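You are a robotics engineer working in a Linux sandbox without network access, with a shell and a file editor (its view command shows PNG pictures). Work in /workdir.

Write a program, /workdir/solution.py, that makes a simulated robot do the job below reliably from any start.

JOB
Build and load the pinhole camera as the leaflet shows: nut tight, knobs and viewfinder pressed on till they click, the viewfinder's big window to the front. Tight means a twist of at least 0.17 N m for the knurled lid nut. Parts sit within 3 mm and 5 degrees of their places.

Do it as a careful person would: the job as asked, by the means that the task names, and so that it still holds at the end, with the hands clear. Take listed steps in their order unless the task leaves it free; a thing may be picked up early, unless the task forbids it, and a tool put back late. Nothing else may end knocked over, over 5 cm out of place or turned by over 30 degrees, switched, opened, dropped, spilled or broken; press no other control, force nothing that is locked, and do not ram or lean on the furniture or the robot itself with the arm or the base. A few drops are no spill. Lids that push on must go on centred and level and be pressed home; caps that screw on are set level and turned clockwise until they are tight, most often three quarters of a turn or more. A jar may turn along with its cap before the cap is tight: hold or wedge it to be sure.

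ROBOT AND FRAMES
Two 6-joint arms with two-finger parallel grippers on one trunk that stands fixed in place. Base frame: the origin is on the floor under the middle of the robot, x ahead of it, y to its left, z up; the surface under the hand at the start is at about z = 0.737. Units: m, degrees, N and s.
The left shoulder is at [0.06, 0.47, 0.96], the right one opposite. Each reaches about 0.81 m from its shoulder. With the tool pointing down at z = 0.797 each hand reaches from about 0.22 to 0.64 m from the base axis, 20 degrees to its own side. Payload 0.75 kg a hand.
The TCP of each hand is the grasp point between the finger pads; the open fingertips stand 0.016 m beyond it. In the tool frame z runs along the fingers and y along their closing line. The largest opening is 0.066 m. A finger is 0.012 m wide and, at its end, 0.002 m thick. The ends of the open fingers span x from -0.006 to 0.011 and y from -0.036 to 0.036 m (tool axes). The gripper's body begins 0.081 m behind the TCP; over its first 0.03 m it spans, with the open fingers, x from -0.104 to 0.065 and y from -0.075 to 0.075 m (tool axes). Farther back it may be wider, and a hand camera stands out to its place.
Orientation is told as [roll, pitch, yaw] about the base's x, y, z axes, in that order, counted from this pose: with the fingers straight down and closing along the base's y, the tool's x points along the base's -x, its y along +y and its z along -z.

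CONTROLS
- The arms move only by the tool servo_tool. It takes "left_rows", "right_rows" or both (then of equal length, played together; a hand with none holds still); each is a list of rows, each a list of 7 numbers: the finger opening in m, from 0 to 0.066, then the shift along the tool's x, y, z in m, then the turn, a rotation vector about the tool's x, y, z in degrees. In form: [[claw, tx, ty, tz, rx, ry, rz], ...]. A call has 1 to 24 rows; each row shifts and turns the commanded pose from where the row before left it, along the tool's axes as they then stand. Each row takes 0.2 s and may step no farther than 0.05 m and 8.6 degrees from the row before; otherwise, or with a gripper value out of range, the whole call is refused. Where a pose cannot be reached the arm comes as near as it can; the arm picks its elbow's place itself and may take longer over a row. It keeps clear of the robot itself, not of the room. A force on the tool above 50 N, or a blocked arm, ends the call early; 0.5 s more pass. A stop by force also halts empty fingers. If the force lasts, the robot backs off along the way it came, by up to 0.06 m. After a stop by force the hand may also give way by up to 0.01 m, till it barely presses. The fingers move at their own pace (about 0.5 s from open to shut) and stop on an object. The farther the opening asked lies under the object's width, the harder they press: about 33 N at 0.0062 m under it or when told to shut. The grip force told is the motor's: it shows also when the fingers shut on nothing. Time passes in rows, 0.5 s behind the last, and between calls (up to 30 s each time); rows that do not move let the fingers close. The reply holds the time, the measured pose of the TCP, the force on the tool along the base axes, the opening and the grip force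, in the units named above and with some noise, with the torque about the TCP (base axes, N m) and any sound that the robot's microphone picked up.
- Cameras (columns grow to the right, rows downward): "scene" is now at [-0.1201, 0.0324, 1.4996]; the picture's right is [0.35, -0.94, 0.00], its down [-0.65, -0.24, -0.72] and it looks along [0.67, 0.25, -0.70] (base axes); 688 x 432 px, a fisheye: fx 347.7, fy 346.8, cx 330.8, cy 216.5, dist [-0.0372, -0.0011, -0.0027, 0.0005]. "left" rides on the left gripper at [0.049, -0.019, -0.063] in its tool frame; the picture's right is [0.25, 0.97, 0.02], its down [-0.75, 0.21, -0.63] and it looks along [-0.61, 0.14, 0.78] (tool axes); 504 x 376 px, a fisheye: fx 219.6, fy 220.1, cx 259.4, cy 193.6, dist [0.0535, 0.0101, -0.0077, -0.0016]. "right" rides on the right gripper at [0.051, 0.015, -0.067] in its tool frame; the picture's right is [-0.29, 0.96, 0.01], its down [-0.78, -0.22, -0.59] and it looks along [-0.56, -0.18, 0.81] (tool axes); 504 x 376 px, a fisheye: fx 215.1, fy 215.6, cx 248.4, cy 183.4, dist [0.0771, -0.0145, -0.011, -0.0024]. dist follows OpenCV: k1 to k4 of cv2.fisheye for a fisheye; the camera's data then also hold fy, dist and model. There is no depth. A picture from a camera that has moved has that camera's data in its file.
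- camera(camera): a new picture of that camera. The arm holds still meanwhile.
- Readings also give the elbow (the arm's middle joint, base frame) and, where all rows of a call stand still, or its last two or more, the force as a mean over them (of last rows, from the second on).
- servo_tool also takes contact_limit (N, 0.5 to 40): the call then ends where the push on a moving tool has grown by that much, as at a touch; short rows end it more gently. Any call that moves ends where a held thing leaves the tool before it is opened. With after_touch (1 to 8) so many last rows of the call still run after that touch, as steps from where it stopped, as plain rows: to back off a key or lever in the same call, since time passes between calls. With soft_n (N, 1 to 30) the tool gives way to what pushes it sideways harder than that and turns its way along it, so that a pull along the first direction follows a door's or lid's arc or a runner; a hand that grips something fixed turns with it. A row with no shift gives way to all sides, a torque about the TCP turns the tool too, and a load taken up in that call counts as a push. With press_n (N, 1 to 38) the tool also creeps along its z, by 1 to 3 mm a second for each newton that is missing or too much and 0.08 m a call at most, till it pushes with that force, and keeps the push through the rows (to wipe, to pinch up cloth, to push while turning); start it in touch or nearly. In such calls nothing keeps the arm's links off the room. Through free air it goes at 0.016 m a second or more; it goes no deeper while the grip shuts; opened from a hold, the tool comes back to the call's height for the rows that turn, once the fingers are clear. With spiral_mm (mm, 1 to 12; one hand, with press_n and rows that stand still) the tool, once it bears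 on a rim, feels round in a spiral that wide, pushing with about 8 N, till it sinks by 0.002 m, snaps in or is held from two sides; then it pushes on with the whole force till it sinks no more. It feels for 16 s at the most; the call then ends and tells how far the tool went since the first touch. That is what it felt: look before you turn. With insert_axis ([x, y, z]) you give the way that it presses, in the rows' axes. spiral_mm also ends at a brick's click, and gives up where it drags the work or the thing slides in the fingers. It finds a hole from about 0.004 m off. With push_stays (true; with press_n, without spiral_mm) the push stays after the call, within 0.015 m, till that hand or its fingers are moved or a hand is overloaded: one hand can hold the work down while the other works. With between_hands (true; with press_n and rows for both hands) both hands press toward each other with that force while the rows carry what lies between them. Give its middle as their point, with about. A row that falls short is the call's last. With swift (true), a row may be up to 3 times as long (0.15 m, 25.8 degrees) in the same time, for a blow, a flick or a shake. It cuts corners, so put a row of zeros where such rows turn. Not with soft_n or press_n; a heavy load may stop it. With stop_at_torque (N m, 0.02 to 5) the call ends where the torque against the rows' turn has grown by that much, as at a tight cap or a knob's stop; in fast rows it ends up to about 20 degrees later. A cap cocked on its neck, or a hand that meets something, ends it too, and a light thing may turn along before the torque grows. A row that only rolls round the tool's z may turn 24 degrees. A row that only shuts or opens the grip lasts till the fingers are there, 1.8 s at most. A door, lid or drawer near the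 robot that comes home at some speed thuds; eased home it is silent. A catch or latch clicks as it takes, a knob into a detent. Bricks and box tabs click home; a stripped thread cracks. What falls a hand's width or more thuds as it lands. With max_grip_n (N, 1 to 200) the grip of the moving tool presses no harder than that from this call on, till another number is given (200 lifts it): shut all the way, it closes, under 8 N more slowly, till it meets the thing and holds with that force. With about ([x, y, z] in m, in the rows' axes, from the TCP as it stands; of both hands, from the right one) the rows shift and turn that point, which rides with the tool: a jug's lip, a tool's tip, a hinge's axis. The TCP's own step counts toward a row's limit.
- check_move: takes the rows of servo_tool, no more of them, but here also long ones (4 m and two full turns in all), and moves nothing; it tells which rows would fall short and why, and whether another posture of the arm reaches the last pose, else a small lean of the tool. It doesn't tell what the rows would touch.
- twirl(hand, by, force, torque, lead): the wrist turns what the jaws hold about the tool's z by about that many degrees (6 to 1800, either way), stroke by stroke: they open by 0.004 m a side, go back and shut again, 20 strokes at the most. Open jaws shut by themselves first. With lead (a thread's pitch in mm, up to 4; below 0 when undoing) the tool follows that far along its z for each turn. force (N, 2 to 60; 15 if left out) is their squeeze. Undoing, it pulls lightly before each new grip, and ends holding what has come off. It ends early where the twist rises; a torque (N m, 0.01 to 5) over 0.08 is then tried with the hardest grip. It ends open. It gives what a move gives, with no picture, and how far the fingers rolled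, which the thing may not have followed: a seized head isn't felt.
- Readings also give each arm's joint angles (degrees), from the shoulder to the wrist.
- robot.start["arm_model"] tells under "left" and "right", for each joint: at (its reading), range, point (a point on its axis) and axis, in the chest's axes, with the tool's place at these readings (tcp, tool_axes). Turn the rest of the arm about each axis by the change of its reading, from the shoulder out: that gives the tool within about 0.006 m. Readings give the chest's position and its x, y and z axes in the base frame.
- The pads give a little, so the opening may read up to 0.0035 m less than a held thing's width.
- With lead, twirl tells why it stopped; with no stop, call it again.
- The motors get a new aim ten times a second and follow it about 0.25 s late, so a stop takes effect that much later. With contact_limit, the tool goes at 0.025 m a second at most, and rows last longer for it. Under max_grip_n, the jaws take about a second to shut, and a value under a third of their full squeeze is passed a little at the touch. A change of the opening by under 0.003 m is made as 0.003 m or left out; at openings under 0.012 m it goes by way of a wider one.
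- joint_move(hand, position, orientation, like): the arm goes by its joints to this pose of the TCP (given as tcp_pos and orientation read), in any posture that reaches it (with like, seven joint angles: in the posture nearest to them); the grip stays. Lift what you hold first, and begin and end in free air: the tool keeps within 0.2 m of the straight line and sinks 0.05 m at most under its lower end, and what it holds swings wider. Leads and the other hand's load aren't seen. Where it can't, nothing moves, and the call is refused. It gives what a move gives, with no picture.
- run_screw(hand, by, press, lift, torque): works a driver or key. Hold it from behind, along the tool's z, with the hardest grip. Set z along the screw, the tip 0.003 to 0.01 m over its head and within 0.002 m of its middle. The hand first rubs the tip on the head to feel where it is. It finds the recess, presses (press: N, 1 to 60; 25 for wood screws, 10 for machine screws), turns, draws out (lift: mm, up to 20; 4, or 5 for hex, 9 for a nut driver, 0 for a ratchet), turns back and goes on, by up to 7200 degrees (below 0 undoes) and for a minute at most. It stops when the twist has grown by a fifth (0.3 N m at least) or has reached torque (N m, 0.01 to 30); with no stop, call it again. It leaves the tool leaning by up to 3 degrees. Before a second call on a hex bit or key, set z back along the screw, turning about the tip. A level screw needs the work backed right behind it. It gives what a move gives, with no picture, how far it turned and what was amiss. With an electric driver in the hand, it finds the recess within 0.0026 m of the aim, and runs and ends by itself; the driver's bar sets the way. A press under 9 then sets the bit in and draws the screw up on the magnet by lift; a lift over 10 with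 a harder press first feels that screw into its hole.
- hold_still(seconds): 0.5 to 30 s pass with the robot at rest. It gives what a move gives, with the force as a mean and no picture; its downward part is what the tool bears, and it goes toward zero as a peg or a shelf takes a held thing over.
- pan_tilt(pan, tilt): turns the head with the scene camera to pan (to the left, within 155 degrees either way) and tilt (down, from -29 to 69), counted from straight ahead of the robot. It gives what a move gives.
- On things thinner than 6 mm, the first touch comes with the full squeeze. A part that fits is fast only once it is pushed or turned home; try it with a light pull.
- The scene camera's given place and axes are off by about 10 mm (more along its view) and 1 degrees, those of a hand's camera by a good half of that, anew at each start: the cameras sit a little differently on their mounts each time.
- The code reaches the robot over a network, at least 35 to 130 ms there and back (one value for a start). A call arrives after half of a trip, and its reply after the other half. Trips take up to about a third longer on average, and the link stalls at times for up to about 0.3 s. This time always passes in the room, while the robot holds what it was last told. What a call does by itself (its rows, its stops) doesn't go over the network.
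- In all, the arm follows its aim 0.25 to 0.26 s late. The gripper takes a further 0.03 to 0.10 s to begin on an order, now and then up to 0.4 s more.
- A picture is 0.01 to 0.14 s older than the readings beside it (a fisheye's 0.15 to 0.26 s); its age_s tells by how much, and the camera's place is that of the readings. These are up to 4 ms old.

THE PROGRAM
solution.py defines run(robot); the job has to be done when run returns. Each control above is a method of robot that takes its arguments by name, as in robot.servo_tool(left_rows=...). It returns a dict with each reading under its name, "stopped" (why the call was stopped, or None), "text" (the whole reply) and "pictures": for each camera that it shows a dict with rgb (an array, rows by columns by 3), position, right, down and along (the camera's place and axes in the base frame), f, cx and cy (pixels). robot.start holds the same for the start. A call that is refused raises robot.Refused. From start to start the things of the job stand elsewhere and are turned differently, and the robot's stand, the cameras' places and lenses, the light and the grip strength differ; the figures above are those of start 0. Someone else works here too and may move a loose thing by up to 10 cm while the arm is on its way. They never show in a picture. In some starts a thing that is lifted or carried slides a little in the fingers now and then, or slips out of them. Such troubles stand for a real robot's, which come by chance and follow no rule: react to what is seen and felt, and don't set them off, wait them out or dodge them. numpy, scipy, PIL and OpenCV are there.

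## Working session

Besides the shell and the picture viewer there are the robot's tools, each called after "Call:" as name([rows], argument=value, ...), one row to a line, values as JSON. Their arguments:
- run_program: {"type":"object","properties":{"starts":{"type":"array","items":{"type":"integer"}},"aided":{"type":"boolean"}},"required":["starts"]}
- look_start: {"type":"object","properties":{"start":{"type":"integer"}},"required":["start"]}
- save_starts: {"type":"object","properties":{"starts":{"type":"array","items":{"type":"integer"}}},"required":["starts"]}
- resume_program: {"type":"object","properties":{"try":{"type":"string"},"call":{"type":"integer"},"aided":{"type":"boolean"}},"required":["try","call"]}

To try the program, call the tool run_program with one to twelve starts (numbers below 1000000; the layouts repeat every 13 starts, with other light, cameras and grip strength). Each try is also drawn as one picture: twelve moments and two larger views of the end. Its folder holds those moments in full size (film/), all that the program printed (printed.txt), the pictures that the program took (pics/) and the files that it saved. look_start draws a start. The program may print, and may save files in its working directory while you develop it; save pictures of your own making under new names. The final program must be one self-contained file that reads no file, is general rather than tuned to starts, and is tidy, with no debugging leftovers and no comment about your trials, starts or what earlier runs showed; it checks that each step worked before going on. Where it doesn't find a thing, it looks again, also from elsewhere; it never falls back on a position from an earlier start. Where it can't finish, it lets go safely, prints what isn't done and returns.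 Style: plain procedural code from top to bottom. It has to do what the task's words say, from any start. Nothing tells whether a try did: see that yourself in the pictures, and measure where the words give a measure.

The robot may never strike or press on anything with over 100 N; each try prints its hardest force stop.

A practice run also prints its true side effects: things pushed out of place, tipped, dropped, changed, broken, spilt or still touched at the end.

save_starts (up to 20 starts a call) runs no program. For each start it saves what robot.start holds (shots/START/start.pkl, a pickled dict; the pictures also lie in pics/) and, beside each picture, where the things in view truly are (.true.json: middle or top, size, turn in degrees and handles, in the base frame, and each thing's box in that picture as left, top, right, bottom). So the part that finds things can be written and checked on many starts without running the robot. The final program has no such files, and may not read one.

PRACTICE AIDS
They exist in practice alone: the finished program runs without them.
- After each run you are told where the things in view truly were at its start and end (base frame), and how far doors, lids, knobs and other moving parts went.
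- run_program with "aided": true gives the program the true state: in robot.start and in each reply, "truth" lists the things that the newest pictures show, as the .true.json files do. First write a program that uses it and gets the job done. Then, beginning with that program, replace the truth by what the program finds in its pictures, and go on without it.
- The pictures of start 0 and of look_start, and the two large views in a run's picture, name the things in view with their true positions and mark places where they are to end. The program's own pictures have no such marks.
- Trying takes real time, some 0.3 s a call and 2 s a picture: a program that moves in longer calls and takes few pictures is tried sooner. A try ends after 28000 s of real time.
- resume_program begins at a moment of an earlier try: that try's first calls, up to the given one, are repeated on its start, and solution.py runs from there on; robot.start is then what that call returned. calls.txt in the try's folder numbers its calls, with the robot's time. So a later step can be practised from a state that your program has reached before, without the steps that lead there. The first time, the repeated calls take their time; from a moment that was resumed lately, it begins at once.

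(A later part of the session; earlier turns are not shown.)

```bash
cd /workdir && cat src/c_vision.py src/d_arm.py
```

```text
# ---------------------------------------------------------------- cameras and ray casting

def project(view, points):
    """Pixels of points in a fisheye view."""
    p = apply(inv(view["pose"]), points)
    off = np.hypot(p[..., 0], p[..., 1]) + 1e-12
    angle = np.arctan2(off, p[..., 2])
    bent = angle * np.polyval([*view["dist"][::-1], 1], np.minimum(angle, 1.4) ** 2) / off
    return np.stack([view["cx"] + view["f"] * bent * p[..., 0], view["cy"] + view["fy"] * bent * p[..., 1]], -1)


def rays(view, pixels):
    """Directions in which the pixels of a view look."""
    pixels = np.asarray(pixels, float)
    x = (pixels[..., 0] - view["cx"]) / view["f"]
    y = (pixels[..., 1] - view["cy"]) / view["fy"]
    bent = np.hypot(x, y) + 1e-12
    table = np.linspace(0, 1.4, 300)
    angle = np.interp(bent, table * np.polyval([*view["dist"][::-1], 1], table ** 2), table)
    side = np.sin(angle) / bent
    return np.stack([x * side, y * side, np.cos(angle)], -1) @ view["pose"][:3, :3].T


def on_level(view, pixels, height):
    """Where the pixels' rays meet a level plane."""
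    eye, way = view["pose"][:3, 3], rays(view, pixels)
    return eye + way * ((height - eye[2]) / np.minimum(way[..., 2:], -1e-3))


def sample(image, pixels):
    pixels = np.asarray(pixels, np.float32)
    flat = pixels.ndim == 2
    values = cv2.remap(image, pixels[None] if flat else pixels, None, cv2.INTER_LINEAR, borderMode=cv2.BORDER_CONSTANT)
    return values[0] if flat else values


def cast(shape, eye, ways):
    """Distance and paint of the first solid of a shape that each ray meets (inf and -1 for none)."""
    depth = np.full(len(ways), np.inf)
    paint = np.full(len(ways), -1)
    w = np.where(np.abs(ways) < 1e-9, 1e-9, ways).T.copy()
    for axis, low, high, colour in shape["solids"]:
        near, far = -np.inf, np.inf
        for k in range(3) if axis is None else [axis]:
            a, b = (low[k] - eye[k]) / w[k], (high[k] - eye[k]) / w[k]
            near, far = np.maximum(near, np.minimum(a, b)), np.minimum(far, np.maximum(a, b))
        if axis is not None:
            e, k = eye - (low + high) / 2, 3 - axis
            flat = w[0] ** 2 + w[k] ** 2
            middle = -(e[0] * w[0] + e[k] * w[k]) / flat
            square = middle ** 2 - (e[0] ** 2 + e[k] ** 2 - (high[0] - low[0]) ** 2 / 4) / flat
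            half = np.where(square > 0, np.sqrt(np.abs(square)), -1.0)
            near, far = np.maximum(near, middle - half), np.minimum(far, middle + half)
        hit = (near < far) & (near > 0) & (near < depth)
        depth[hit], paint[hit] = near[hit], colour
    return depth, paint


def cast_all(view, placed, pixels):
    """Distance, paint and number of the nearest of several (shape, pose) pairs at each pixel."""
    eye, ways = view["pose"][:3, 3], rays(view, pixels)
    depth = np.full(len(ways), np.inf)
    paint = np.zeros(len(ways), int)
    owner = np.full(len(ways), -1)
    for number, (shape, pose) in enumerate(placed):
        middle = apply(pose, shape["middle"]) - eye
        close = np.flatnonzero(middle @ middle - (ways @ middle) ** 2 < shape["radius"] ** 2)
        if len(close):
            d, p = cast(shape, apply(inv(pose), eye), ways[close] @ pose[:3, :3])
            nearer = d < depth[close]
            depth[close[nearer]], paint[close[nearer]], owner[close[nearer]] = d[nearer], p[nearer], number
    return depth, paint, owner


# ---------------------------------------------------------------- fitting a shape to the edges in a picture

def outline(view, shape, pose, others):
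    """The edge points of a shape that should show in a view: points, picture normals, colour steps (zero for any)."""
    eye = apply(inv(pose), view["pose"][:3, 3])
    points, along = [shape["edge_points"]], [shape["edge_ways"]]
    for axis, low, high, _ in shape["solids"]:
        centre, radius = (low[:2] + high[:2]) / 2, (high[0] - low[0]) / 2
        away = length(eye[:2] - centre)
        heights = np.arange(low[2] + shape["spacing"] / 2, high[2], shape["spacing"])
        if axis == 2 and away > radius and len(heights):
            for sign in (-1, 1):
                a = heading(eye[:2] - centre) + sign * np.arccos(radius / away)
                points.append(np.append(centre + radius * np.array([np.cos(a), np.sin(a)]), 0) + heights[:, None] * Z)
                along.append(np.tile(Z, (len(heights), 1)))
    points, along = np.vstack(points), np.vstack(along)
    pixels = project(view, apply(pose, points))
    normals = unit(project(view, apply(pose, points + 1e-4 * along)) - pixels)[:, ::-1] * (1, -1)
    free = sample(view["free"], pixels) > 0.99
    points, pixels, normals = points[free], pixels[free], normals[free]
    n = len(points)
    probes = np.vstack([pixels + k * normals for k in (-0.02, 0.02, -1.3, 1.3)])
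    depth, paint, _ = (a.reshape(4, n) for a in cast_all(view, [(shape, pose), *others], probes))
    own = np.abs(depth[:2].min(0) - np.linalg.norm(points - eye, axis=1)) < 0.7 * MM
    step = COLOURS[paint[1]] - COLOURS[paint[0]]
    mirror = (paint[:2] == CHROME).any(0) & (np.linalg.norm(step, axis=1) < 0.6)
    shows = own & (mirror | (np.linalg.norm(step, axis=1) > 0.12)) & (paint[0] == paint[2]) & (paint[1] == paint[3])
    return points[shows], normals[shows], np.where(mirror[:, None], 0, step)[shows]


def edge_peaks(view, pixels, normals, steps, reach):
    """Along each normal, the places (in pixels) and strengths of colour steps like the expected one."""
    offsets = np.arange(-reach - 1.5, reach + 1.75, 0.5)
    path = pixels[:, None] + offsets[:, None] * normals[:, None]
    sideways = (normals[:, ::-1] * (1, -1))[:, None]
    colour = sum(sample(view["image"], path + k * sideways) for k in (-1.2, 0, 1.2)) / 3
    slope = colour[:, 4:] + colour[:, 3:-1] - colour[:, 1:-3] - colour[:, :-4]
    size, whole = np.linalg.norm(steps, axis=1)[:, None], np.linalg.norm(slope, axis=2) + 1e-6
    match = np.where(size > 0, np.einsum("nkc,nc->nk", slope, steps) / np.maximum(size, 1e-6), whole)
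    alike = np.clip(match / whole, 0, 1)[:, 1:-1]
    before, here, after = match[:, :-2], match[:, 1:-1], match[:, 2:]
    peak = (here > before) & (here >= after) & (sample(view["free"], path)[:, 3:-3] > 0.99)
    place = offsets[3:-3] + np.clip(0.25 * (after - before) / np.maximum(2 * here - before - after, 1e-9), -0.25, 0.25)
    strength = np.clip(np.where(size > 0, (here - 0.04) / (0.6 * size + 1e-6), (here - 0.07) / 0.2), 0, 1) * alike ** 2 * peak
    best = np.argsort(-strength, axis=1)[:, :4]
    return np.take_along_axis(place, best, 1), np.take_along_axis(strength, best, 1)


def measure_edges(view, shape, pose, others, reach):
    """For each point of the outline: the edges near it, their strengths, and how it moves with the pose."""
    points, normals, steps = outline(view, shape, pose, others)
    if not len(points):
        return np.zeros((0, 4)), np.zeros((0, 4)), np.zeros((0, 6))
    world = apply(pose, points)
    pixels = project(view, world)
    pull = np.column_stack([np.sum((project(view, world + 1e-5 * e) - pixels) * normals, 1) / 1e-5 for e in (X, Y, Z)])
    return *edge_peaks(view, pixels, normals, steps, reach), np.hstack([pull, np.cross(world - pose[:3, 3], pull)])


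def fit_edges(views, shape, pose, freedom, others=(), reaches=(8, 4, 2), centre=None):
    """Fit a shape's pose to views. The columns of freedom are the steps (one sigma each) it may take from centre.

    Gives the pose, the share of the outline that was found, and the information matrix of the fit."""
    centre = pose if centre is None else centre
    amount = np.linalg.lstsq(freedom, gap(centre, pose), rcond=None)[0]
    found = {"pose": pose, "share": 0.0, "count": 0, "information": np.zeros((6, 6))}
    for reach in reaches:
        place, strength, full = (np.vstack(a) for a in zip(*(measure_edges(v, shape, pose, others, reach) for v in views)))
        if len(place) < 12:
            return {**found, "share": 0.0}
        slopes = full @ freedom
        worth = min(1.0, 150 / len(place)) / EDGE_NOISE ** 2
        change = np.zeros(len(amount))
        for width in reach * np.array([0.8, 0.6, 0.45, 0.35, 0.3, 0.3]):
            miss = place - (slopes @ change)[:, None]
            vote = strength * np.exp(-0.5 * (miss / width) ** 2)
            total = vote.sum(1)
            target = (vote * place).sum(1) / (total + 1e-9)
            weight = total / (total + 0.3) * worth / max(1.0, width) ** 2
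            normal_matrix = slopes.T @ (slopes * weight[:, None]) + np.eye(len(amount))
            change = np.linalg.solve(normal_matrix, slopes.T @ (weight * target) - amount)
        amount = amount + change
        pose = moved(centre, freedom @ amount)
        miss = place - (slopes @ change)[:, None]
        hit = (np.minimum(2.5 * strength, 1) * np.exp(-0.5 * (miss / (0.8 if len(views) == 1 else 1.2)) ** 2)).max(1)
        found = {"pose": pose, "share": float(hit.mean()), "count": len(place), "information": full.T @ (full * weight[:, None])}
    return found
# ---------------------------------------------------------------- the arms' kinematics

SIDE = {"left": -1, "right": 1}
SHOULDER = {"left": np.array([0.06, 0.47, 0.96]), "right": np.array([0.06, -0.47, 0.96])}
UPPER_ARM = np.array([0.05955, 0, 0.3])
FOREARM = 0.3
WRIST = 0.1997
LOWEST = np.array([-100, -60, 27, -168, 12, -168]) * DEG
HIGHEST = np.array([100, 66, 150, 168, 120, 168]) * DEG
SAG = np.array([0, 1.5, 0.3, 0, 0, 0]) * DEG              # how far a joint rests from its aim, at half a metre's reach
PLAY = np.array([0.17, 1.1, 0.4, 0.17, 0.17, 0.15]) * DEG   # how far its aim must lead before it moves
STIFFNESS = np.array([120, 132, 250, 60, 60, 20.0])         # N m per radian


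def arm_frames(hand, q):
    """Pose of each joint and of the tool, and the joints' axes."""
    s = SIDE[hand]
    steps = ((SHOULDER[hand], s * Z, q[0]), (0 * X, Y, q[1]), (UPPER_ARM, Y, q[2] - np.pi / 2),
             (FOREARM * X, s * X, q[3]), (0 * X, Y, q[4]), (0 * X, s * X, q[5]), (WRIST * X, Y, np.pi / 2))
    pose, poses, axes = np.eye(4), [], []
    for link, axis, angle in steps:
        joint = turn(axis * angle)
        joint[:3, 3] = link
        pose = pose @ joint
        poses.append(pose)
        axes.append(pose[:3, :3] @ axis)
    return poses, np.array(axes[:6])


def arm_pose(hand, q):
    return arm_frames(hand, q)[0][-1]


def arm_jacobian(hand, q, point=(0, 0, 0)):
    """Motion of a point of the tool (given in tool axes) and the tool's turn, per joint."""
    poses, axes = arm_frames(hand, q)
    levers = apply(poses[-1], point) - np.array([p[:3, 3] for p in poses[:6]])
    return np.vstack([np.cross(axes, levers).T, axes.T])


def arm_angles(hand, pose):
    """Joint angles for a tool pose, or None beyond the arm's length."""
    wrist = pose[:3, 3] - WRIST * pose[:3, 2] - SHOULDER[hand]
    far, upper = length(wrist), length(UPPER_ARM)
    if not 0.1 < far < upper + FOREARM:
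        return None
    from_up = np.arccos(wrist[2] / far)
    shoulder = from_up - np.arccos((upper ** 2 + far ** 2 - FOREARM ** 2) / (2 * upper * far)) - np.arctan2(*UPPER_ARM[::2])
    forearm = from_up + np.arccos((FOREARM ** 2 + far ** 2 - upper ** 2) / (2 * FOREARM * far))
    m = (turn(Z * heading(wrist)) @ turn(Y * (forearm - np.pi / 2))).T @ pose @ turn(-Y * np.pi / 2)
    s = SIDE[hand]
    return np.array([s * heading(wrist), shoulder, forearm - shoulder, s * np.arctan2(m[1, 0], -m[2, 0]),
                     np.arccos(np.clip(m[0, 0], -1, 1)), s * np.arctan2(m[0, 1], m[0, 2])])


def angles_for(job, hand, pose, slack=0.0):
    """The joint readings that put the real tool at a pose, or None. slack widens the joints' ranges."""
    q = arm_angles(hand, pose)
    if q is None:
        return None
    q = wrap(q - job[hand]["offsets"])
    return q if np.all(q > LOWEST - slack) and np.all(q < HIGHEST + slack) else None


def tool_pose(job, hand, q=None):
    """Where the tool really is, by the calibrated arm."""
    return arm_pose(hand, (job[hand]["q"] if q is None else q) + job[hand]["offsets"])


# ---------------------------------------------------------------- moving soft joints with friction

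def read_pose(reading, hand):
    pose = shift(reading[hand + "_tcp_pos"])
    pose[:3, :3] = Rotation.from_euler("xyz", reading[hand + "_orientation"], degrees=True).as_matrix() * (-1, 1, -1)
    return pose


def take_reading(job, reading):
    """Keep a reply's joint angles (refined by the finer TCP reading), openings, motor torques and sounds."""
    job["reading"] = reading
    for hand in HANDS:
        arm = job[hand]
        q = np.delete(reading[hand + "_joint angles"], 2) * DEG
        weights = 1 / np.repeat([0.05 * MM, 0.03 * DEG], 3)
        slopes = arm_jacobian(hand, q) * weights[:, None]
        miss = gap(arm_pose(hand, q), read_pose(reading, hand)) * weights
        arm["q"] = q + np.linalg.solve(slopes.T @ slopes + np.eye(6) / (0.05 * DEG) ** 2, slopes.T @ miss)
        arm["width"] = reading[hand + "_grip_width"]
        arm["torques"] = arm_jacobian(hand, arm["q"], -WRIST * Z)[:3].T @ reading[hand + "_force"]
    job["clicks"] += reading["text"].count("click")
    return reading


def load_share(hand, q):
    """Sag and friction of the shoulder grow with the arm's reach."""
    share = np.ones(6)
    share[1] = length(apply(arm_pose(hand, q), -0.13 * Z)[:2] - SHOULDER[hand][:2]) / 0.5
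    return share


def guess_aim(job, hand):
    """After the robot has set its own aim, work out from the motor torques where that lies."""
    arm = job[hand]
    lead = arm["lead"] * load_share(hand, arm["q"])
    lead[1:3] -= (arm["torques"][1:3] - (0.8, 0)) / STIFFNESS[1:3]
    arm["aim_q"] = arm["q"] + lead
    arm["aim"] = arm_pose(hand, arm["aim_q"])


def send(job, hand, aims, pace=0.04, **options):
    """Lead the arm's aim through joint angles. Gives False if the call was cut short."""
    arm = job[hand]
    steps = []
    aim, last = arm["aim"], arm["aim_q"]
    for goal in aims:
        pieces = [arm_pose(hand, q) for q in np.linspace(last, goal, 7)]
        speed = 6 * np.abs([gap(a, b) for a, b in zip(pieces, pieces[1:])])
        count = max(np.linalg.norm(speed[:, :3], axis=1).max() / pace, np.linalg.norm(speed[:, 3:], axis=1).max() / (8 * DEG))
        for q in np.linspace(last, goal, int(count) + 2)[1:]:
            row = gap(np.eye(4), inv(aim) @ arm_pose(hand, q)) * (count > 0)
            row = np.concatenate([row[:3].round(4), (row[3:] / DEG).round(2)])
            aim = aim @ shift(row[:3]) @ turn(row[3:] * DEG)
            steps.append(([float(arm["claw"]), *row.tolist()], aim, q))
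        last = goal
    for first in range(0, len(steps), 24):
        chunk = steps[first:first + 24]
        reply = take_reading(job, job["robot"].servo_tool(**{hand + "_rows": [s[0] for s in chunk]}, **options))
        _, arm["aim"], arm["aim_q"] = chunk[-1]
        if reply["stopped"] or "out of reach" in reply["text"]:
            guess_aim(job, hand)
            return False
    return True


def drive(job, hand, path, pace=0.04, joints=None, learn=True):
    """Take the joints themselves through a path, leading their aims by sag and friction, and learn these."""
    arm = job[hand]
    before = last = arm["q"]
    aims, way = [], arm["way"]
    joints = np.ones(6, bool) if joints is None else joints
    for q in path:
        way = np.where(joints & (np.abs(q - last) > 1e-4), np.sign(q - last), way)
        lead = (arm["lead"] + way * arm["play"]) * load_share(hand, q)
        if len(path) > 1 and not aims:
            aims.append(np.where(joints, last + lead, arm["aim_q"]))
        aims.append(np.where(joints, q + lead, arm["aim_q"]))
        last = q
    if not send(job, hand, aims + [aims[-1]] * 3, pace):
        return False
    if learn:
        miss = (last - arm["q"]) / load_share(hand, last)
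        stuck = joints & (way * (arm["q"] - before) < 0.02 * DEG)
        miss = np.clip(miss, -0.8 * DEG, 0.8 * DEG) * joints + stuck * way * 0.02 * DEG
        turned_round = joints & (way != arm["way"])
        widening = np.clip(arm["play"] + 0.15 * miss * way * turned_round, 0.6 * PLAY, 1.6 * PLAY) - arm["play"]
        arm["play"] = arm["play"] + widening
        arm["lead"] = arm["lead"] + 0.8 * miss - widening * way
    arm["way"] = way
    return True


def pause(job, hand, rows=1):
    return send(job, hand, [job[hand]["aim_q"]] * rows)


def set_claw(job, hand, opening, **options):
    job[hand]["claw"] = float(np.clip(opening, 0, OPEN))
    return send(job, hand, [job[hand]["aim_q"]] * 2, **options)


def glide(job, hand, goal, pace=0.02, learn=True):
    """Move the tool along a straight line."""
    start = tool_pose(job, hand)
    step = gap(start, goal)
    count = int(max(length(step[:3]) / 0.02, length(step[3:]) / (7 * DEG))) + 2
    path = [angles_for(job, hand, moved(start, step * k / count), 5 * DEG) for k in range(1, count + 1)]
    path = [q for q in path if q is not None]
    return bool(path) and drive(job, hand, path, pace, learn=learn)


def settle(job, hand, goal, point=(0, 0, 0), within=1 * MM, height=1.5 * MM, tries=10):
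    """Nudge the joints, last those of the wrist alone, till a point of the tool lies where the goal pose has it."""
    arm = job[hand]
    for attempt in range(tries + 1):
        miss = gap(tool_pose(job, hand) @ shift(point), goal @ shift(point))
        slopes = arm_jacobian(hand, arm["q"] + arm["offsets"], point)
        step = np.zeros(6)
        step[3:] = np.linalg.lstsq(slopes[[0, 1, 5], 3:], miss[[0, 1, 5]], rcond=0.01)[0]
        rest = miss - slopes @ step
        askew = length(rest[3:]) > 0.7 * DEG + 8 * within
        if length(miss[:2]) < within and abs(miss[2]) < height and abs(miss[5]) < 0.3 * DEG + 12 * within and not askew:
            return True
        if attempt == tries:
            break
        if askew:
            step = np.linalg.solve(slopes.T @ slopes + 1e-6 * np.eye(6), slopes.T @ miss)
        elif abs(rest[2]) > 0.9 * height:
            step[[1, 3, 4, 5]] = np.linalg.lstsq(slopes[np.ix_([0, 1, 2, 5], [1, 3, 4, 5])], miss[[0, 1, 2, 5]], rcond=0.01)[0]
        joints = np.abs(step) * np.linalg.norm(slopes[:3], axis=0) > np.repeat([0.6 * MM, 0.5 * within], 3)
        joints[5] = abs(step[5]) > 0.2 * DEG
        if not drive(job, hand, [arm["q"] + np.clip(0.85 * step, -4 * DEG, 4 * DEG)], joints=joints):
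            break
    return False
```

```bash
cd /workdir && cat src/e_look.py src/f_space.py
```

```text
# ---------------------------------------------------------------- taking pictures

OPEN = 0.066
FINGER_TIP = np.array([(-1.3, 0, 15.4), (8.5, 0, 15.4), (8.5, 2.0, 15.4), (-1.3, 2.0, 15.4)]) * MM   # y from the pad outwards
FINGER_ROOT = np.array([(-28.4, 7.6, -60), (23.7, 7.6, -60), (23.7, 35.2, -60), (-28.4, 35.2, -60)]) * MM
KNUCKLE = np.array([(-30, 7, -110), (30, 36, -34)]) * MM
FINGER_EDGES = np.array([((-1.9, 0.17, 13.69), (-21.23, 5.58, -40)), ((0.2, 0, 15.45), (7.0, 0, 15.45)),
                         ((8.73, 2.5, 14.29), (15.65, 17.57, -20))]) * MM
WORK_AREA = np.array([(0.24, -0.62), (0.86, 0.62)])


def pixel_grid(image, step=1):
    return np.dstack(np.meshgrid(np.arange(0, image.shape[1], step), np.arange(0, image.shape[0], step)))


def in_work_area(points):
    return np.all((points[..., :2] > WORK_AREA[0]) & (points[..., :2] < WORK_AREA[1]), -1)


def finger_cover(view, mount, width):
    """The pixels of a hand camera that the hand's own fingers hide."""
    ways = rays({**view, "pose": mount}, pixel_grid(view["rgb"], 2) + 0.5).astype(np.float32)
    cover = np.zeros(ways.shape[:2], bool)
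    wedge = [(unit(np.cross(FINGER_ROOT[k] - FINGER_ROOT[k - 1], FINGER_TIP[k] - FINGER_ROOT[k])), FINGER_TIP[k]) for k in range(4)]
    wedge += [(Z, FINGER_TIP[0]), (-Z, FINGER_ROOT[0])]
    knuckle = [(sign * axis, corner) for sign, corner in zip((-1, 1), KNUCKLE) for axis in (X, Y, Z)]
    knuckle[-1] = (unit((1, 0, 0.62)), np.array([16, 0, -20]) * MM)
    knuckle.append((unit((-1, 0, 1.1)), np.array([16, 0, -20]) * MM))
    for side in ((1, 1, 1), (1, -1, 1)):
        eye = mount[:3, 3] * side - Y * width / 2
        for faces in (wedge, knuckle):
            near, far = np.full(cover.shape, 6 * MM), np.full(cover.shape, 1.0)
            for normal, point in faces:
                speed = ways @ (normal * side) + 1e-9
                meets = ((point - eye) @ normal + 0.3 * MM) / speed
                near, far = np.where(speed < 0, np.maximum(near, meets), near), np.where(speed > 0, np.minimum(far, meets), far)
            cover |= near < far
    return cv2.dilate(np.kron(cover, np.ones((2, 2))).astype(np.uint8), np.ones((3, 3)))[:len(view["rgb"]), :view["rgb"].shape[1]] > 0


def make_view(job, camera, picture):
    """A picture with its camera's best known pose, in colours relative to the table, and its usable pixels."""
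    view = {key: picture[key] for key in ("f", "fy", "cx", "cy", "dist", "rgb")}
    axes = Rotation.from_matrix(np.column_stack([picture["right"], picture["down"], picture["along"]])).as_matrix()
    view.update(camera=camera, told=frame(*axes.T, picture["position"]))
    rgb = view["rgb"].astype(np.float32)
    free = np.zeros(rgb.shape[:2], bool)
    free[2:-2, 2:-2] = True
    free &= np.linalg.norm(pixel_grid(rgb) - np.array(rgb.shape[1::-1]) / 2, axis=2) < rgb.shape[1] / 2 - 5
    if camera == "scene":
        view["pose"] = view["told"] @ job["scene_error"]
    else:
        arm = job[camera]
        view.update(q=arm["q"], width=arm["width"], pose=view["told"])
        if arm["fingers_seen"]:
            view["pose"] = tool_pose(job, camera) @ arm["mount"]
            for hand in HANDS:
                free &= ~finger_cover(view, inv(tool_pose(job, hand)) @ view["pose"], job[hand]["width"])
    table = in_work_area(on_level(view, pixel_grid(rgb, 4), job["table"])) & free[::4, ::4]
    colours = rgb[::4, ::4][table if table.sum() > 300 else free[::4, ::4]]
    brightness = colours.min(1)
    white = np.median(colours[brightness >= 0.8 * np.percentile(brightness, 93)], 0)
    view.update(image=rgb / np.maximum(white, 10), free=free.astype(np.float32))
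    return view


def snap(job, camera):
    return make_view(job, camera, job["robot"].camera(camera=camera)["pictures"][camera])


# ---------------------------------------------------------------- calibration

def fit_fingers(view, mount):
    """The hand camera's pose on the tool, from the outline of the open fingers. Also gives the share found."""
    counts = (40, 8, 40)
    points = np.vstack([np.linspace(a, b, n) for (a, b), n in zip(FINGER_EDGES, counts)]) + Y * view["width"] / 2
    along = np.repeat(unit(FINGER_EDGES[:, 1] - FINGER_EDGES[:, 0]), counts, axis=0)
    inside = np.tile((0, view["width"] / 2 + 6 * MM, -5 * MM), (len(points), 1))
    points, along, inside = (np.vstack([a, a * (1, -1, 1)]) for a in (points, along, inside))
    spread = np.array([8 * MM, 8 * MM, 14 * MM, 0.4 * DEG, 0.4 * DEG, 0.4 * DEG])

    def seen_from(change):
        return {**view, "pose": mount @ moved(np.eye(4), change * spread)}

    def pixels_and_normals(change):
        trial = seen_from(change)
        pixels = project(trial, points)
        normals = unit(project(trial, points + 1e-4 * along) - pixels)[:, ::-1] * (1, -1)
        return pixels, normals * np.sign(np.sum((pixels - project(trial, inside)) * normals, 1))[:, None]

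    results = []
    for guess in np.random.default_rng(0).normal(size=(80, 3)) * np.linspace(0, 1.3, 80)[:, None]:
        change = np.append(guess, np.zeros(3))
        for reach in (40, 25, 12, 6, 3):
            pixels, normals = pixels_and_normals(change)
            place, strength = edge_peaks(view, pixels, normals, np.full((len(points), 3), 1.6), reach)
            pick = np.argmax(strength * np.exp(-(place / reach) ** 2), 1)
            place, strength = (a[np.arange(len(points)), pick] for a in (place, strength))
            goal = pixels + normals * place[:, None]
            change = least_squares(lambda c: np.append(np.sum((project(seen_from(c), points) - goal) * normals, 1) * strength, c / 2),
                                   change, loss="soft_l1", f_scale=reach / 8, max_nfev=10).x
        results.append((float(np.mean((np.abs(place) < 0.7) & (strength > 0.2))), seen_from(change)["pose"]))
        if results[-1][0] > 0.68:
            break
    return max(results, key=lambda result: result[0])


def note_body(job, view, found):
    """Keep a sighting of the body for the calibration."""
    to_camera = np.kron(np.eye(2), view["pose"][:3, :3].T)
    seen = inv(view["pose"]) @ found["pose"]
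    swing = np.eye(6)
    swing[:3, 3:] = np.cross(np.eye(3), seen[:3, 3]).T
    doubt = to_camera @ np.linalg.inv(found["information"] + np.eye(6)) @ to_camera.T
    doubt += swing @ np.diag(np.repeat([0.25 * MM, 0.06 * DEG], 3) ** 2) @ swing.T
    job["sightings"].append({"hand": view["camera"], "q": view["q"], "seen": seen, "scale": job["scale"],
                             "stand": job["stand"], "weights": np.linalg.cholesky(np.linalg.inv(doubt)).T})


def calibrate(job):
    """Fit the joints' offsets, the cameras' mounts, the kit's size and the table's height to all sightings of the body."""
    stands = sorted({s["stand"] for s in job["sightings"]})
    spread = np.concatenate([np.tile([*np.array([2, 0.6, 0.6, 4, 3, 4]) * DEG, *[0.5 * MM] * 3, *[0.2 * DEG] * 3], 2), [0.06, 0.03]])
    start = []
    for stand in stands:
        s = [s for s in job["sightings"] if s["stand"] == stand][-1]
        body = tool_pose(job, s["hand"], s["q"]) @ job[s["hand"]]["mount"] @ s["seen"]
        start += [body[0, 3], body[1, 3], heading(body[:, 0])]

    def unpack(x):
        values = x[:26] * spread
        arms = {hand: (v[:6], moved(job[hand]["finger_mount"], v[6:])) for hand, v in zip(HANDS, values[:24].reshape(2, 12))}
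        bodies = {stand: shift(v[0], v[1], TABLE + values[25]) @ turn(Z * v[2]) for stand, v in zip(stands, x[26:].reshape(-1, 3))}
        return arms, 1 + values[24], bodies

    def misfit(x):
        arms, scale, bodies = unpack(x)
        out = [x[:26]]
        for s in job["sightings"]:
            offsets, mount = arms[s["hand"]]
            expected = inv(arm_pose(s["hand"], s["q"] + offsets) @ mount) @ bodies[s["stand"]]
            expected[:3, 3] *= s["scale"] / scale
            out.append(s["weights"] @ gap(expected, s["seen"]))
        return np.concatenate(out)

    best = least_squares(misfit, np.concatenate([job["calibration"], start]), loss="soft_l1", f_scale=3, x_scale="jac", max_nfev=30)
    arms, scale, bodies = unpack(best.x)
    for hand in HANDS:
        job[hand]["offsets"], job[hand]["mount"] = arms[hand]
    job.update(calibration=best.x[:26], table=bodies[stands[-1]][2, 3])
    job["places"]["body"] = bodies[stands[-1]]
    set_scale(job, scale)
    return best.fun


def set_scale(job, scale):
    job.update(scale=scale, shapes={name: make_shape(solids, scale) for name, solids in SOLIDS.items()})


TABLE = 0.74


def new_job(robot):
    """Everything that the program knows about the robot and the kit."""
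    job = {"robot": robot, "table": TABLE, "scene_error": np.eye(4), "calibration": np.zeros(26), "sightings": [],
           "stand": 0, "places": {}, "fitted": [], "clicks": 0}
    set_scale(job, 1.0)
    for hand in HANDS:
        job[hand] = {"offsets": np.zeros(6), "mount": np.eye(4), "fingers_seen": False, "claw": OPEN, "holds": None,
                     "lead": -SAG, "play": PLAY, "way": np.zeros(6)}
    take_reading(job, robot.start)
    for hand in HANDS:
        view = make_view(job, hand, robot.start["pictures"][hand])
        mount = fit_fingers(view, inv(read_pose(robot.start, hand)) @ view["told"])[1]
        job[hand].update(mount=mount, finger_mount=mount, fingers_seen=True)
        guess_aim(job, hand)
    return job


# ---------------------------------------------------------------- keeping clear of things

def finger_skin():
    """Balls (x, y, z, radius) that cover one finger; y counts from its pad."""
    balls = []
    for back in np.array([0, 3, 7, 12, 18, 25, 35, 47, 60, 75.4]) * MM:
        corners = FINGER_TIP + (FINGER_ROOT - FINGER_TIP) * back / (75.4 * MM)
        corners[:, 0] = np.where(corners[:, 0] < 0, np.minimum(corners[:, 0], -6 * MM), np.maximum(corners[:, 0], 10 * MM))
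        ring = np.vstack([corners, (corners + np.roll(corners, 1, 0)) / 2])
        balls += [(*point, 0.1 * back) for point in ring]
    return np.array(balls)


def ball_block(xs, ys, zs, radius):
    return np.array([(x, y, z, radius) for x in xs for y in ys for z in zs]) * MM


FINGER_SKIN = finger_skin()
HAND_SKIN = np.vstack([ball_block(range(-95, 60, 19), range(-66, 67, 22), [-94], 17),
                       ball_block(range(-90, 51, 35), (-45, 0, 45), [-128], 30),
                       ball_block([0], [0], (-165, -200), 48)])
PLATFORM = (0.2, 0.84)          # front and top of the plate that the arms stand on
LEAFLET_FRONT = 0.77
JOINT_LEVERS = (0.6, 0.6, 0.4, 0.25, 0.25, 0.1)
PARKED = np.array([0, -35, 110, 0, 95, 0]) * DEG


def hand_skin(job, hand, width):
    fingers = FINGER_SKIN + (0, width / 2, 0, 0)
    return np.vstack([fingers, fingers * (1, -1, 1, 1), HAND_SKIN, np.append(job[hand]["mount"][:3, 3], 20 * MM)])


def part_skin(job, name, pose, radius=0.0):
    points = job["shapes"][name]["edge_points"]
    points = apply(pose, points[::len(points) // 150 + 1])
    return np.column_stack([points, np.full(len(points), radius)])


def carried(pose, balls):
    return np.column_stack([apply(pose, balls[:, :3]), balls[:, 3]])


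def arm_skin(job, hand, q):
    """Balls that cover the forearm, the hand and what it holds."""
    arm = job[hand]
    poses, _ = arm_frames(hand, q + arm["offsets"])
    balls = [carried(poses[-1], hand_skin(job, hand, arm["width"]))]
    balls.append(np.column_stack([np.linspace(poses[2][:3, 3], poses[3][:3, 3], 7), np.full(7, 45 * MM)]))
    if arm["holds"]:
        balls.append(part_skin(job, arm["holds"], poses[-1] @ arm["held"]))
    return np.vstack(balls)


def distance_to(shape, pose, points):
    """Signed distance of points from a shape."""
    local = np.abs(apply(inv(pose), points)[:, None] - shape["centres"])
    flat = np.stack([np.hypot(local[..., 0], local[..., 1]), 0 * local[..., 1], local[..., 2]], -1)
    beyond = np.where(shape["round"][:, None], flat, local) - shape["halves"]
    return (np.linalg.norm(np.maximum(beyond, 0), axis=2) + np.minimum(beyond.max(2), 0)).min(1)


def room_clearance(job, balls):
    x, z, radius = balls[:, 0], balls[:, 2], balls[:, 3]
    leaflet = np.maximum(LEAFLET_FRONT + 0.5 * (z - job["table"]) - x, np.abs(balls[:, 1]) - 0.22)
    return float((np.min([z - job["table"], np.maximum(x - PLATFORM[0], z - PLATFORM[1]), leaflet], 0) - radius).min())


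def clearance(job, balls, ignore=()):
    """Least distance of balls from the things on the table, up to 4 cm."""
    least = 0.04
    for name, pose in job["places"].items():
        shape = job["shapes"][name]
        close = balls[np.linalg.norm(balls[:, :3] - apply(pose, shape["middle"]), axis=1) - balls[:, 3] < shape["radius"] + least]
        if name not in ignore and len(close):
            least = min(least, float((distance_to(shape, pose, close[:, :3]) - close[:, 3]).min()))
    return least


def arm_clearance(job, hand, q):
    """Least distance of an arm from the room, the things and the other arm."""
    balls, other = arm_skin(job, hand, q), arm_skin(job, OTHER[hand], job[OTHER[hand]]["q"])
    other = other[other[:, 3] > MM]
    between = cdist(balls[:, :3], other[:, :3]) - balls[:, 3:] - other[:, 3]
    return min(room_clearance(job, balls), clearance(job, balls), float(between.min()))


def path_clearance(job, hand, path):
    """Least clearance along a path, less a margin for the lag of the joints away from its ends."""
    least = 1.0
    for a, b in zip(path, path[1:]):
        for q in np.linspace(a, b, int(np.abs(b - a) @ JOINT_LEVERS / 0.025) + 2)[1:]:
            margin = min(0.02, *(0.1 * np.abs(q - end) @ JOINT_LEVERS for end in (path[0], path[-1])))
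            least = min(least, arm_clearance(job, hand, q) - margin)
    return least


def raised(job, hand, q, height):
    """The joint angles with the wrist lifted, and drawn in where the arm is too short, the tool keeping its direction."""
    pose = tool_pose(job, hand, q)
    inward = unit((SHOULDER[hand] - pose[:3, 3]) * (1, 1, 0))
    for pull in (0, 0.15, 0.3, 0.5):
        lifted = angles_for(job, hand, shift(height * (Z + pull * inward)) @ pose, 3 * DEG)
        if lifted is not None and np.abs(lifted - q).max() < 60 * DEG:
            return lifted
    return q - np.array([0, 1.7 * height, 0, 0, 0, 0])


def drawn_back(job, hand, q, distance):
    """The joint angles with the hand drawn back toward its shoulder."""
    pose = tool_pose(job, hand, q)
    back = angles_for(job, hand, shift(distance * unit((SHOULDER[hand] + 0.2 * X - pose[:3, 3]) * (1, 1, 0))) @ pose, 3 * DEG)
    return back if back is not None and np.abs(back - q).max() < 80 * DEG else q


def travel(job, hand, goal):
    """Take an arm to joint angles, by a higher or wider path where the direct one passes close to something."""
    if goal is None:
        return False
    start = job[hand]["q"]
    wanted = min(0.018, arm_clearance(job, hand, start), arm_clearance(job, hand, goal)) - 3 * MM
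    options = []
    for height, back in ((0, 0), (0.05, 0), (0.1, 0), (0.03, 0.08), (0.16, 0), (0.08, 0.16)):
        corners = [raised(job, hand, drawn_back(job, hand, q, back), height) for q in (start, goal)]
        path = [*corners, goal] if height else [(start + goal) / 2, goal]
        options.append((path_clearance(job, hand, [start, *path]), path))
        if options[-1][0] >= wanted:
            break
    least, path = max(options, key=lambda option: option[0])
    if least < min(wanted, 4 * MM) - 2 * MM:
        note("  no path", hand, least / MM, wanted / MM)
        return False
    if len(path) == 3:
        path = [path[0], path[0], path[0], path[1], path[1], path[1], (path[1] + 2 * goal) / 3, goal]
    return drive(job, hand, path)


def park(job, hand):
    return np.abs(job[hand]["q"] - PARKED).max() < 5 * DEG or travel(job, hand, PARKED)


# ---------------------------------------------------------------- choosing where to look from

def tool_axes(bearing, lean, spin):
    """The tool leaning from straight down toward a bearing, and spun about its own axis."""
    return turn(Z * bearing) @ turn(-Y * lean) @ turn(Z * spin) @ np.diag([-1.0, 1, -1, 1])


def hidden_by_things(job, eye, point, ignore):
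    way = unit(point - eye)[None]
    return any(cast(job["shapes"][name], apply(inv(pose), eye), way @ pose[:3, :3])[0][0] < length(point - eye)
               for name, pose in job["places"].items() if name not in ignore)


def look_at(job, hand, point, distance, slope=55 * DEG, bearing=None, ignore=(), room=0.02):
    """Take a picture of a point from about a distance, looking down at about a slope and along about a bearing."""
    mount = job[hand]["mount"]
    sight = unit(np.array([0.0, 0, 0.06]) - mount[:3, 3])
    outward = heading(point - SHOULDER[hand])
    options = []
    for lean, side in [(0, 0)] + [(a, b) for a in (15, 30, 45, 60, 75) for b in range(-90, 91, 30)]:
        for spin in range(-160, 161, 20 if lean < 20 else 40):
            axes = tool_axes(outward + side * DEG, lean * DEG, spin * DEG)
            way = axes[:3, :3] @ sight
            cost = 2 * abs(np.arcsin(-way[2]) - slope) + 0.2 * lean * DEG + (0 if bearing is None else abs(wrap(heading(way) - bearing)))
            for farther in (0, 0.03, 0.07) if cost < 2.5 else ():
                eye = point - way * (distance + farther)
                q = angles_for(job, hand, shift(eye - axes[:3, :3] @ mount[:3, 3]) @ axes)
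                if q is not None:
                    options.append((cost + 9 * farther + 0.1 * np.abs(q - job[hand]["q"]).max(), q, eye))
    for _, q, eye in sorted(options, key=lambda option: option[0]):
        if not hidden_by_things(job, eye, point, ignore) and arm_clearance(job, hand, q) >= room:
            return snap(job, hand) if travel(job, hand, q) else None
    return None


def nearest_hand(point):
    return "left" if point[1] > 0 else "right"
```

```bash
cd /workdir && cat src/h_grasp.py src/i_handle.py src/j_seat.py
```

```text
# ---------------------------------------------------------------- choosing how to hold a part

PAD = np.array([3, 0, 15.4]) * MM                # the middle of the fingertips, in tool axes
ALL_ROUND = [(np.cos(a), np.sin(a), 0) for a in np.arange(0, 180, 15) * DEG]
GRIPS = {       # pinched point (mm), closing lines, width (mm), how far the tips reach past the point (mm), drawback
    "body": [((0, -2.5, 80), ALL_ROUND, 6, 6, 0)],
    "film": [((0, 0, 59), ALL_ROUND, 25, 6, 0), ((0, 0, 25), ALL_ROUND, 23.5, 6, 1)],
    "spool": [((0, 0, 61), ALL_ROUND, 25, 6, 0), ((0, 0, 25), ALL_ROUND, 13, 6, 1)],
    "mask": [((x, 0, 60), [Y], 3, 7, 0) for x in (-29, 29)] + [((x, 0, 25), [X], 6.6, 0.5, 3) for x in (-31.7, 31.7)],
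    "plate": [((0, 0, 59), [Y], 1.6, 6, 0), ((0, 0, 25), [X], 30, 0, 3)],
    "shutter": [((0, 0, 63), [Y], 4, 4.5, 0), ((0, 0, 62), [X], 26, 5, 0.5), ((0, 0, 28), [X], 26, 1, 2)],
    "lid": [((x, 0, 5), [Y], 56, 3, 0.01 * abs(x)) for x in (-60, -28, 28, 60)] + [((-29, 0, 11.5), ALL_ROUND, 6.6, 2, 2)],
    "nut": [((0, 0, 6), ALL_ROUND, 22, 3, 0)],
    "knob": [((0, 0, 23), ALL_ROUND, 22, 4, 0), ((0, 0, 7), ALL_ROUND, 6.4, 4, 0.2)],
    "finder": [((0, 0, 13), [X], 18, 5, 0), ((0, 0, 13), [Y], 26, 5, 0.1), ((0, 0, 10.5), [Z], 21, 3, 1)],
}
GRIPS["second knob"] = GRIPS["knob"]
SEATS = {       # place in the body (mm), height over it at which the part enters (mm), equal ways round
    "mask": ((0, 9.5, 6), 64.6, 2), "plate": ((0, -21.5, 6), 64.6, 2), "shutter": ((0, -30.55, 18), 52.6, 1),
    "film": ((-56.1, 6, 6), 64.6, 24), "spool": ((56.1, 6, 6), 64.6, 24), "lid": ((0, 0, TOP), 20.4, 1),
    "nut": ((0, -2.5, TOP + LID), 12.4, 24), "knob": ((-56.05, 5.9, TOP + LID - 15), 15, 24),
    "second knob": ((56.05, 5.9, TOP + LID - 15), 15, 24), "finder": ((-29, 0, TOP + LID), 6, 1),
}
DROPPED_IN = ("mask", "plate", "shutter", "film", "spool")      # these slide the last of their way by their own weight
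MOST_LEAN = 52 * DEG


def lean_of(pose):
    return angle_between(pose[:3, 2], -Z)


def all_grasps(job, name):
    """Every way to pinch a part: the tool's pose in the part's frame, the width pinched, and a drawback."""
    grasps = []
    for point, closings, width, past, drawback in GRIPS[name]:
        for closing in np.vstack([closings, np.negative(closings)]):
            first = Y if abs(closing[2]) > 0.5 else -Z
            start = frame(np.cross(closing, first), closing, first, np.array(point) * job["scale"] * MM)
            for askew in (0,) if len(closings) > 1 else (0, -5, 5, -10, 10):
                for angle in np.arange(0, 360, 7.5):
                    pose = start @ turn(Y * angle * DEG) @ turn(X * askew * DEG) @ shift(past * MM * Z - PAD)
                    grasps.append({"pose": pose, "width": width * job["scale"] * MM, "drawback": drawback + 0.15 * abs(askew)})
    return grasps


def posture_cost(job, hand, pose, rise):
    """How awkward it is for an arm to work at a pose and up to a height over it (inf if it cannot)."""
    cost = 0.0
    for height in (0, rise):
        q = angles_for(job, hand, shift(height * Z) @ pose)
        if q is None:
            return np.inf
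        to_limit = np.minimum(q - LOWEST, HIGHEST - q) / (np.array([10, 10, 20, 30, 25, 20]) * DEG)
        cost = max(cost, 0.6 * np.clip(1 - to_limit, 0, 1).max() + 0.15 * abs(q[3]) + 0.03 * abs(q[5]))
    return cost


def hand_room(job, hand, pose, width, name):
    """The room that a hand at a pose leaves to all but one part; the wider parts of the hand count with a margin."""
    balls = hand_skin(job, hand, width)
    balls[:, 3] += np.clip(0.08 * (PAD[2] - balls[:, 2]), 0, 5 * MM)
    balls = carried(pose, balls)
    return min(clearance(job, balls, (name,)), room_clearance(job, balls[balls[:, 3] > 2 * MM]))


def crowding_cost(room):
    return np.inf if room < 0 else max(0.0, 1 - room / (5 * MM))


def fits_round(job, hand, name, grasp):
    balls = carried(grasp["pose"], hand_skin(job, hand, grasp["width"] + 3 * MM))
    return (distance_to(job["shapes"][name], np.eye(4), balls[:, :3]) - balls[:, 3]).min() > -2.5 * MM


def pick_options(job, hand, name, pose):
    """The grasps with which a hand can reach a part at a pose, with their costs, cheapest first."""
    options = []
    for grasp in all_grasps(job, name):
        tool = pose @ grasp["pose"]
        if lean_of(tool) < MOST_LEAN:
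            options.append((grasp["drawback"] + 1.5 * lean_of(tool) + posture_cost(job, hand, tool, 0.03), grasp))
    return sorted([option for option in options if option[0] < np.inf], key=lambda option: option[0])


def pick_opening(job, hand, name, pose, grasp):
    """The opening with which to come down on a part, and the cost of the crowding there."""
    if not fits_round(job, hand, name, grasp):
        return np.inf, OPEN
    openings = [(extra, min(OPEN, grasp["width"] + spare * MM)) for extra, spare in ((0, 22), (0.15, 14), (0.5, 8))]
    return min((extra + crowding_cost(hand_room(job, hand, pose @ grasp["pose"], width, name)), width) for extra, width in openings)


def seat_poses(job, name):
    """The equally good poses of a part in the body's frame."""
    place, _, ways = SEATS[name]
    poses = [shift(np.array(place) * job["scale"] * MM) @ turn(Z * 2 * np.pi * k / ways) for k in range(ways)]
    if name == "nut":
        poses += [pose @ shift(2 * job["shapes"][name]["middle"]) @ turn(X * np.pi) for pose in poses]
    return poses


def best_seating(job, hand, name, grasp):
    """The cheapest way to bring a part so held to its seat: cost, seat pose in the body's frame, height of release."""
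    rise = SEATS[name][1] * job["scale"] * MM + 0.012
    options = []
    for seat in seat_poses(job, name):
        tool = job["places"]["body"] @ seat @ grasp["pose"]
        if lean_of(tool) < (MOST_LEAN if name in DROPPED_IN else 9 * DEG if name == "nut" else 20 * DEG):
            options.append((lean_of(tool) + posture_cost(job, hand, tool, rise), seat, tool))
    best = (np.inf, None, 0.0)
    for cost, seat, tool in sorted(options, key=lambda option: option[0]):
        for drop in np.array((0, 3, 6, 9, 12, 15, 18, 22, 27, 33) if name in DROPPED_IN else (0, 2)) * MM:
            if cost + 25 * drop < best[0] and hand_room(job, hand, shift(drop * Z) @ tool, release_opening(grasp["width"]), name) > MM:
                best = (cost + 25 * drop, seat, drop)
    return best


def release_opening(width):
    return float(np.clip(width + 7 * MM, 0.0125, OPEN))


def plan_grasp(job, name, pose, then_seat=True, hands=HANDS):
    """The best hand, grasp and opening for picking a part up at a pose and, if asked, seating it. None if there is none."""
    least, plan = np.inf, None
    for hand in hands:
        for cost, grasp in pick_options(job, hand, name, pose):
            if cost > least - 0.1:
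                break
            crowding, opening = pick_opening(job, hand, name, pose, grasp)
            cost += crowding
            if then_seat and cost < least:
                cost += best_seating(job, hand, name, grasp)[0] if grasp["drawback"] < 2 else np.inf
            if cost < least:
                least, plan = cost, {**grasp, "hand": hand, "opening": opening, "cost": cost}
    return plan
# ---------------------------------------------------------------- picking up and setting down

def freedom(pose, shifts, turns, about=(0, 0, 0), axes=np.eye(3)):
    """Steps (mm and degrees, along given axes) that a pose may take; the turns are about a point of its own frame."""
    lever = -pose[:3, :3] @ about
    steps = [np.append(axis * size * MM, 0 * X) for axis, size in zip(axes.T, shifts)]
    return np.array(steps + [np.append(np.cross(axis, lever), axis) * size * DEG for axis, size in zip(axes.T, turns)]).T


def surroundings(job, name):
    """All other things, as (shape, pose) pairs."""
    held = {job[hand]["holds"]: tool_pose(job, hand) @ job[hand]["held"] for hand in HANDS if job[hand]["holds"]}
    return [(job["shapes"][other], pose) for other, pose in {**job["places"], **held}.items() if other != name]


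def refit(job, views, name, pose, steps, enough=0.7, tries=8):
    """The best fit of a thing's edges near a pose, from several starts if the first is poor."""
    best = None
    for guess in np.random.default_rng(1).normal(size=(tries, steps.shape[1])) * np.linspace(0, 1.5, tries)[:, None] ** 0.5:
        found = fit_edges(views, job["shapes"][name], moved(pose, steps @ guess), steps, surroundings(job, name), (10, 6, 3, 2), pose)
        if best is None or found["share"] > best["share"] + 0.02:
            best = found
        if best["share"] > enough:
            break
    return best


def update_place(job, views, name, spread=4):
    """Fit a resting thing near its known place, and keep the fit if it is good."""
    pose = job["places"][name]
    tilt = 2 if name in SLIDES else 0.4
    found = refit(job, views, name, pose, freedom(pose, (spread, spread, 1.2), (tilt, tilt, spread)))
    note("  place", name, found["share"], found["count"], gap(pose, found["pose"])[:3] / MM, gap(pose, found["pose"])[3:] / DEG)
    if found["share"] > SEEN:
        job["places"][name] = found["pose"]
    return found["share"] > SEEN


def update_held(job, views, hand):
    """Fit the pose of the held part in the fingers, and keep the fit if it is good."""
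    arm, tool = job[hand], tool_pose(job, hand)
    pose = tool @ arm["held"]
    steps = freedom(pose, (2.5, 0.4, 1.5), (2.5, 3, 1), apply(inv(arm["held"]), PAD - 4 * MM * Z), tool[:3, :3])
    found = refit(job, views, arm["holds"], pose, steps, 0.6)
    note("  held", arm["holds"], found["share"], found["count"], gap(arm["held"], inv(tool) @ found["pose"])[:3] / MM, gap(arm["held"], inv(tool) @ found["pose"])[3:] / DEG)
    if found["share"] > 0.8 * SEEN:
        arm["held"] = inv(tool) @ found["pose"]
    return found["share"] > 0.8 * SEEN


def squeezed(held, grasp):
    """The pose in the tool that a part takes when the pads centre and square it."""
    pinch = apply(grasp["pose"], PAD)
    closing = held[:3, :3] @ grasp["pose"][:3, 1]
    return shift(apply(held, pinch) * (1, 0, 1)) @ turn(np.cross(closing, Y)) @ shift(-apply(held, pinch)) @ held


def close_on(job, hand, name, grasp, pose):
    """Shut the fingers on a part at a pose. Gives whether they hold it."""
    arm = job[hand]
    set_claw(job, hand, 0)
    pause(job, hand, 2)
    note("  closed", name, arm["width"] / MM, grasp["width"] / MM, gap(inv(grasp["pose"]), inv(tool_pose(job, hand)) @ pose)[:3] / MM)
    if abs(arm["width"] + 1.5 * MM - grasp["width"]) > 4 * MM:
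        return False
    arm.update(holds=name, held=squeezed(inv(tool_pose(job, hand)) @ pose, grasp), held_width=grasp["width"], grip_width=arm["width"])
    job["places"].pop(name, None)
    return True


def rise(job, hand, height):
    return glide(job, hand, shift(height * Z) @ tool_pose(job, hand), 0.01)


def pick(job, name, plan):
    """Pick a part up as planned, checking its place from just above. Gives whether the hand holds it."""
    hand = plan["hand"]
    park(job, OTHER[hand])
    planned = job["places"][name]
    if not travel(job, hand, angles_for(job, hand, shift(0.03 * Z) @ planned @ plan["pose"])):
        return False
    if not update_place(job, [snap(job, hand)], name):
        return False
    pose = job["places"][name]
    goal = pose @ plan["pose"]
    set_claw(job, hand, plan["opening"])
    glide(job, hand, shift(0.018 * Z) @ goal, 0.008)
    settle(job, hand, shift(0.018 * Z) @ goal, PAD, 1.2 * MM, 3 * MM, 5)
    glide(job, hand, shift(2 * MM * Z) @ goal, 0.005)
    settle(job, hand, goal, PAD, 1.2 * MM, 0.9 * MM, 6)
    taken = close_on(job, hand, name, plan, pose)
    if not taken:
        set_claw(job, hand, plan["opening"])
    rise(job, hand, 0.012 if name == "body" else 0.03)
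    return taken


def let_go(job, hand, height=0.035):
    """Open the fingers a little, lift the hand clear and open it wide."""
    arm = job[hand]
    set_claw(job, hand, release_opening(arm["held_width"]))
    arm["holds"] = None
    rise(job, hand, height)
    set_claw(job, hand, OPEN)


def set_down(job, hand, pose):
    """Stand the held thing on the table at a pose."""
    arm = job[hand]
    name, goal = arm["holds"], pose @ inv(arm["held"])
    above = angles_for(job, hand, shift(0.012 * Z) @ goal, 5 * DEG)
    if above is None or not travel(job, hand, above):
        return False
    settle(job, hand, shift(0.008 * Z) @ goal, PAD, 2 * MM, 2 * MM, 3)
    glide(job, hand, shift(-3 * MM * Z) @ goal, 0.003, learn=False)
    job["places"][name] = shift(gap(goal, tool_pose(job, hand))[:3] * (1, 1, 0)) @ pose
    let_go(job, hand)
    return True


SEEN = 0.45
SLIDES = ("mask", "plate", "shutter")
# ---------------------------------------------------------------- guiding a held part into its seat

def anchored(job, view):
    """The view with its pose corrected so that it shows the body where the job has it, or None."""
    if view is None:
        return None
    body = job["places"]["body"]
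    found = refit(job, [view], "body", body, freedom(body, (3, 3, 2), (0.5, 0.5, 2), TOP * MM * Z))
    note("  anchor", found["share"], found["count"], gap(body, found["pose"])[:3] / MM, gap(body, found["pose"])[3:] / DEG)
    return {**view, "pose": body @ inv(found["pose"]) @ view["pose"]} if found["share"] > SEEN else None


def side_views(job, hand, point):
    """Two pictures of a point over the body from different sides, tied to the body."""
    outward = heading(point - SHOULDER[hand])
    views = [anchored(job, look_at(job, hand, point, 0.15, 30 * DEG, outward + SIDE[hand] * side * DEG, ("body",), 0.012)) for side in (-45, 35)]
    return [view for view in views if view is not None]


def sight_held(job, views, hand):
    """Measure how the held part lies against the body."""
    arm, tool = job[hand], tool_pose(job, hand)
    pose = tool @ arm["held"]
    steps = freedom(pose, (2.5, 2.5, 2.5), (2.5, 3, 1), apply(inv(arm["held"]), PAD - 4 * MM * Z), tool[:3, :3])
    found = refit(job, views, arm["holds"], pose, steps, 0.65, 16)
    note("  sight", arm["holds"], found["share"], found["count"], gap(arm["held"], inv(tool) @ found["pose"])[:3] / MM, gap(arm["held"], inv(tool) @ found["pose"])[3:] / DEG)
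    if found["share"] > SEEN:
        arm["held"] = inv(tool) @ found["pose"]
    return found["share"] > SEEN
```

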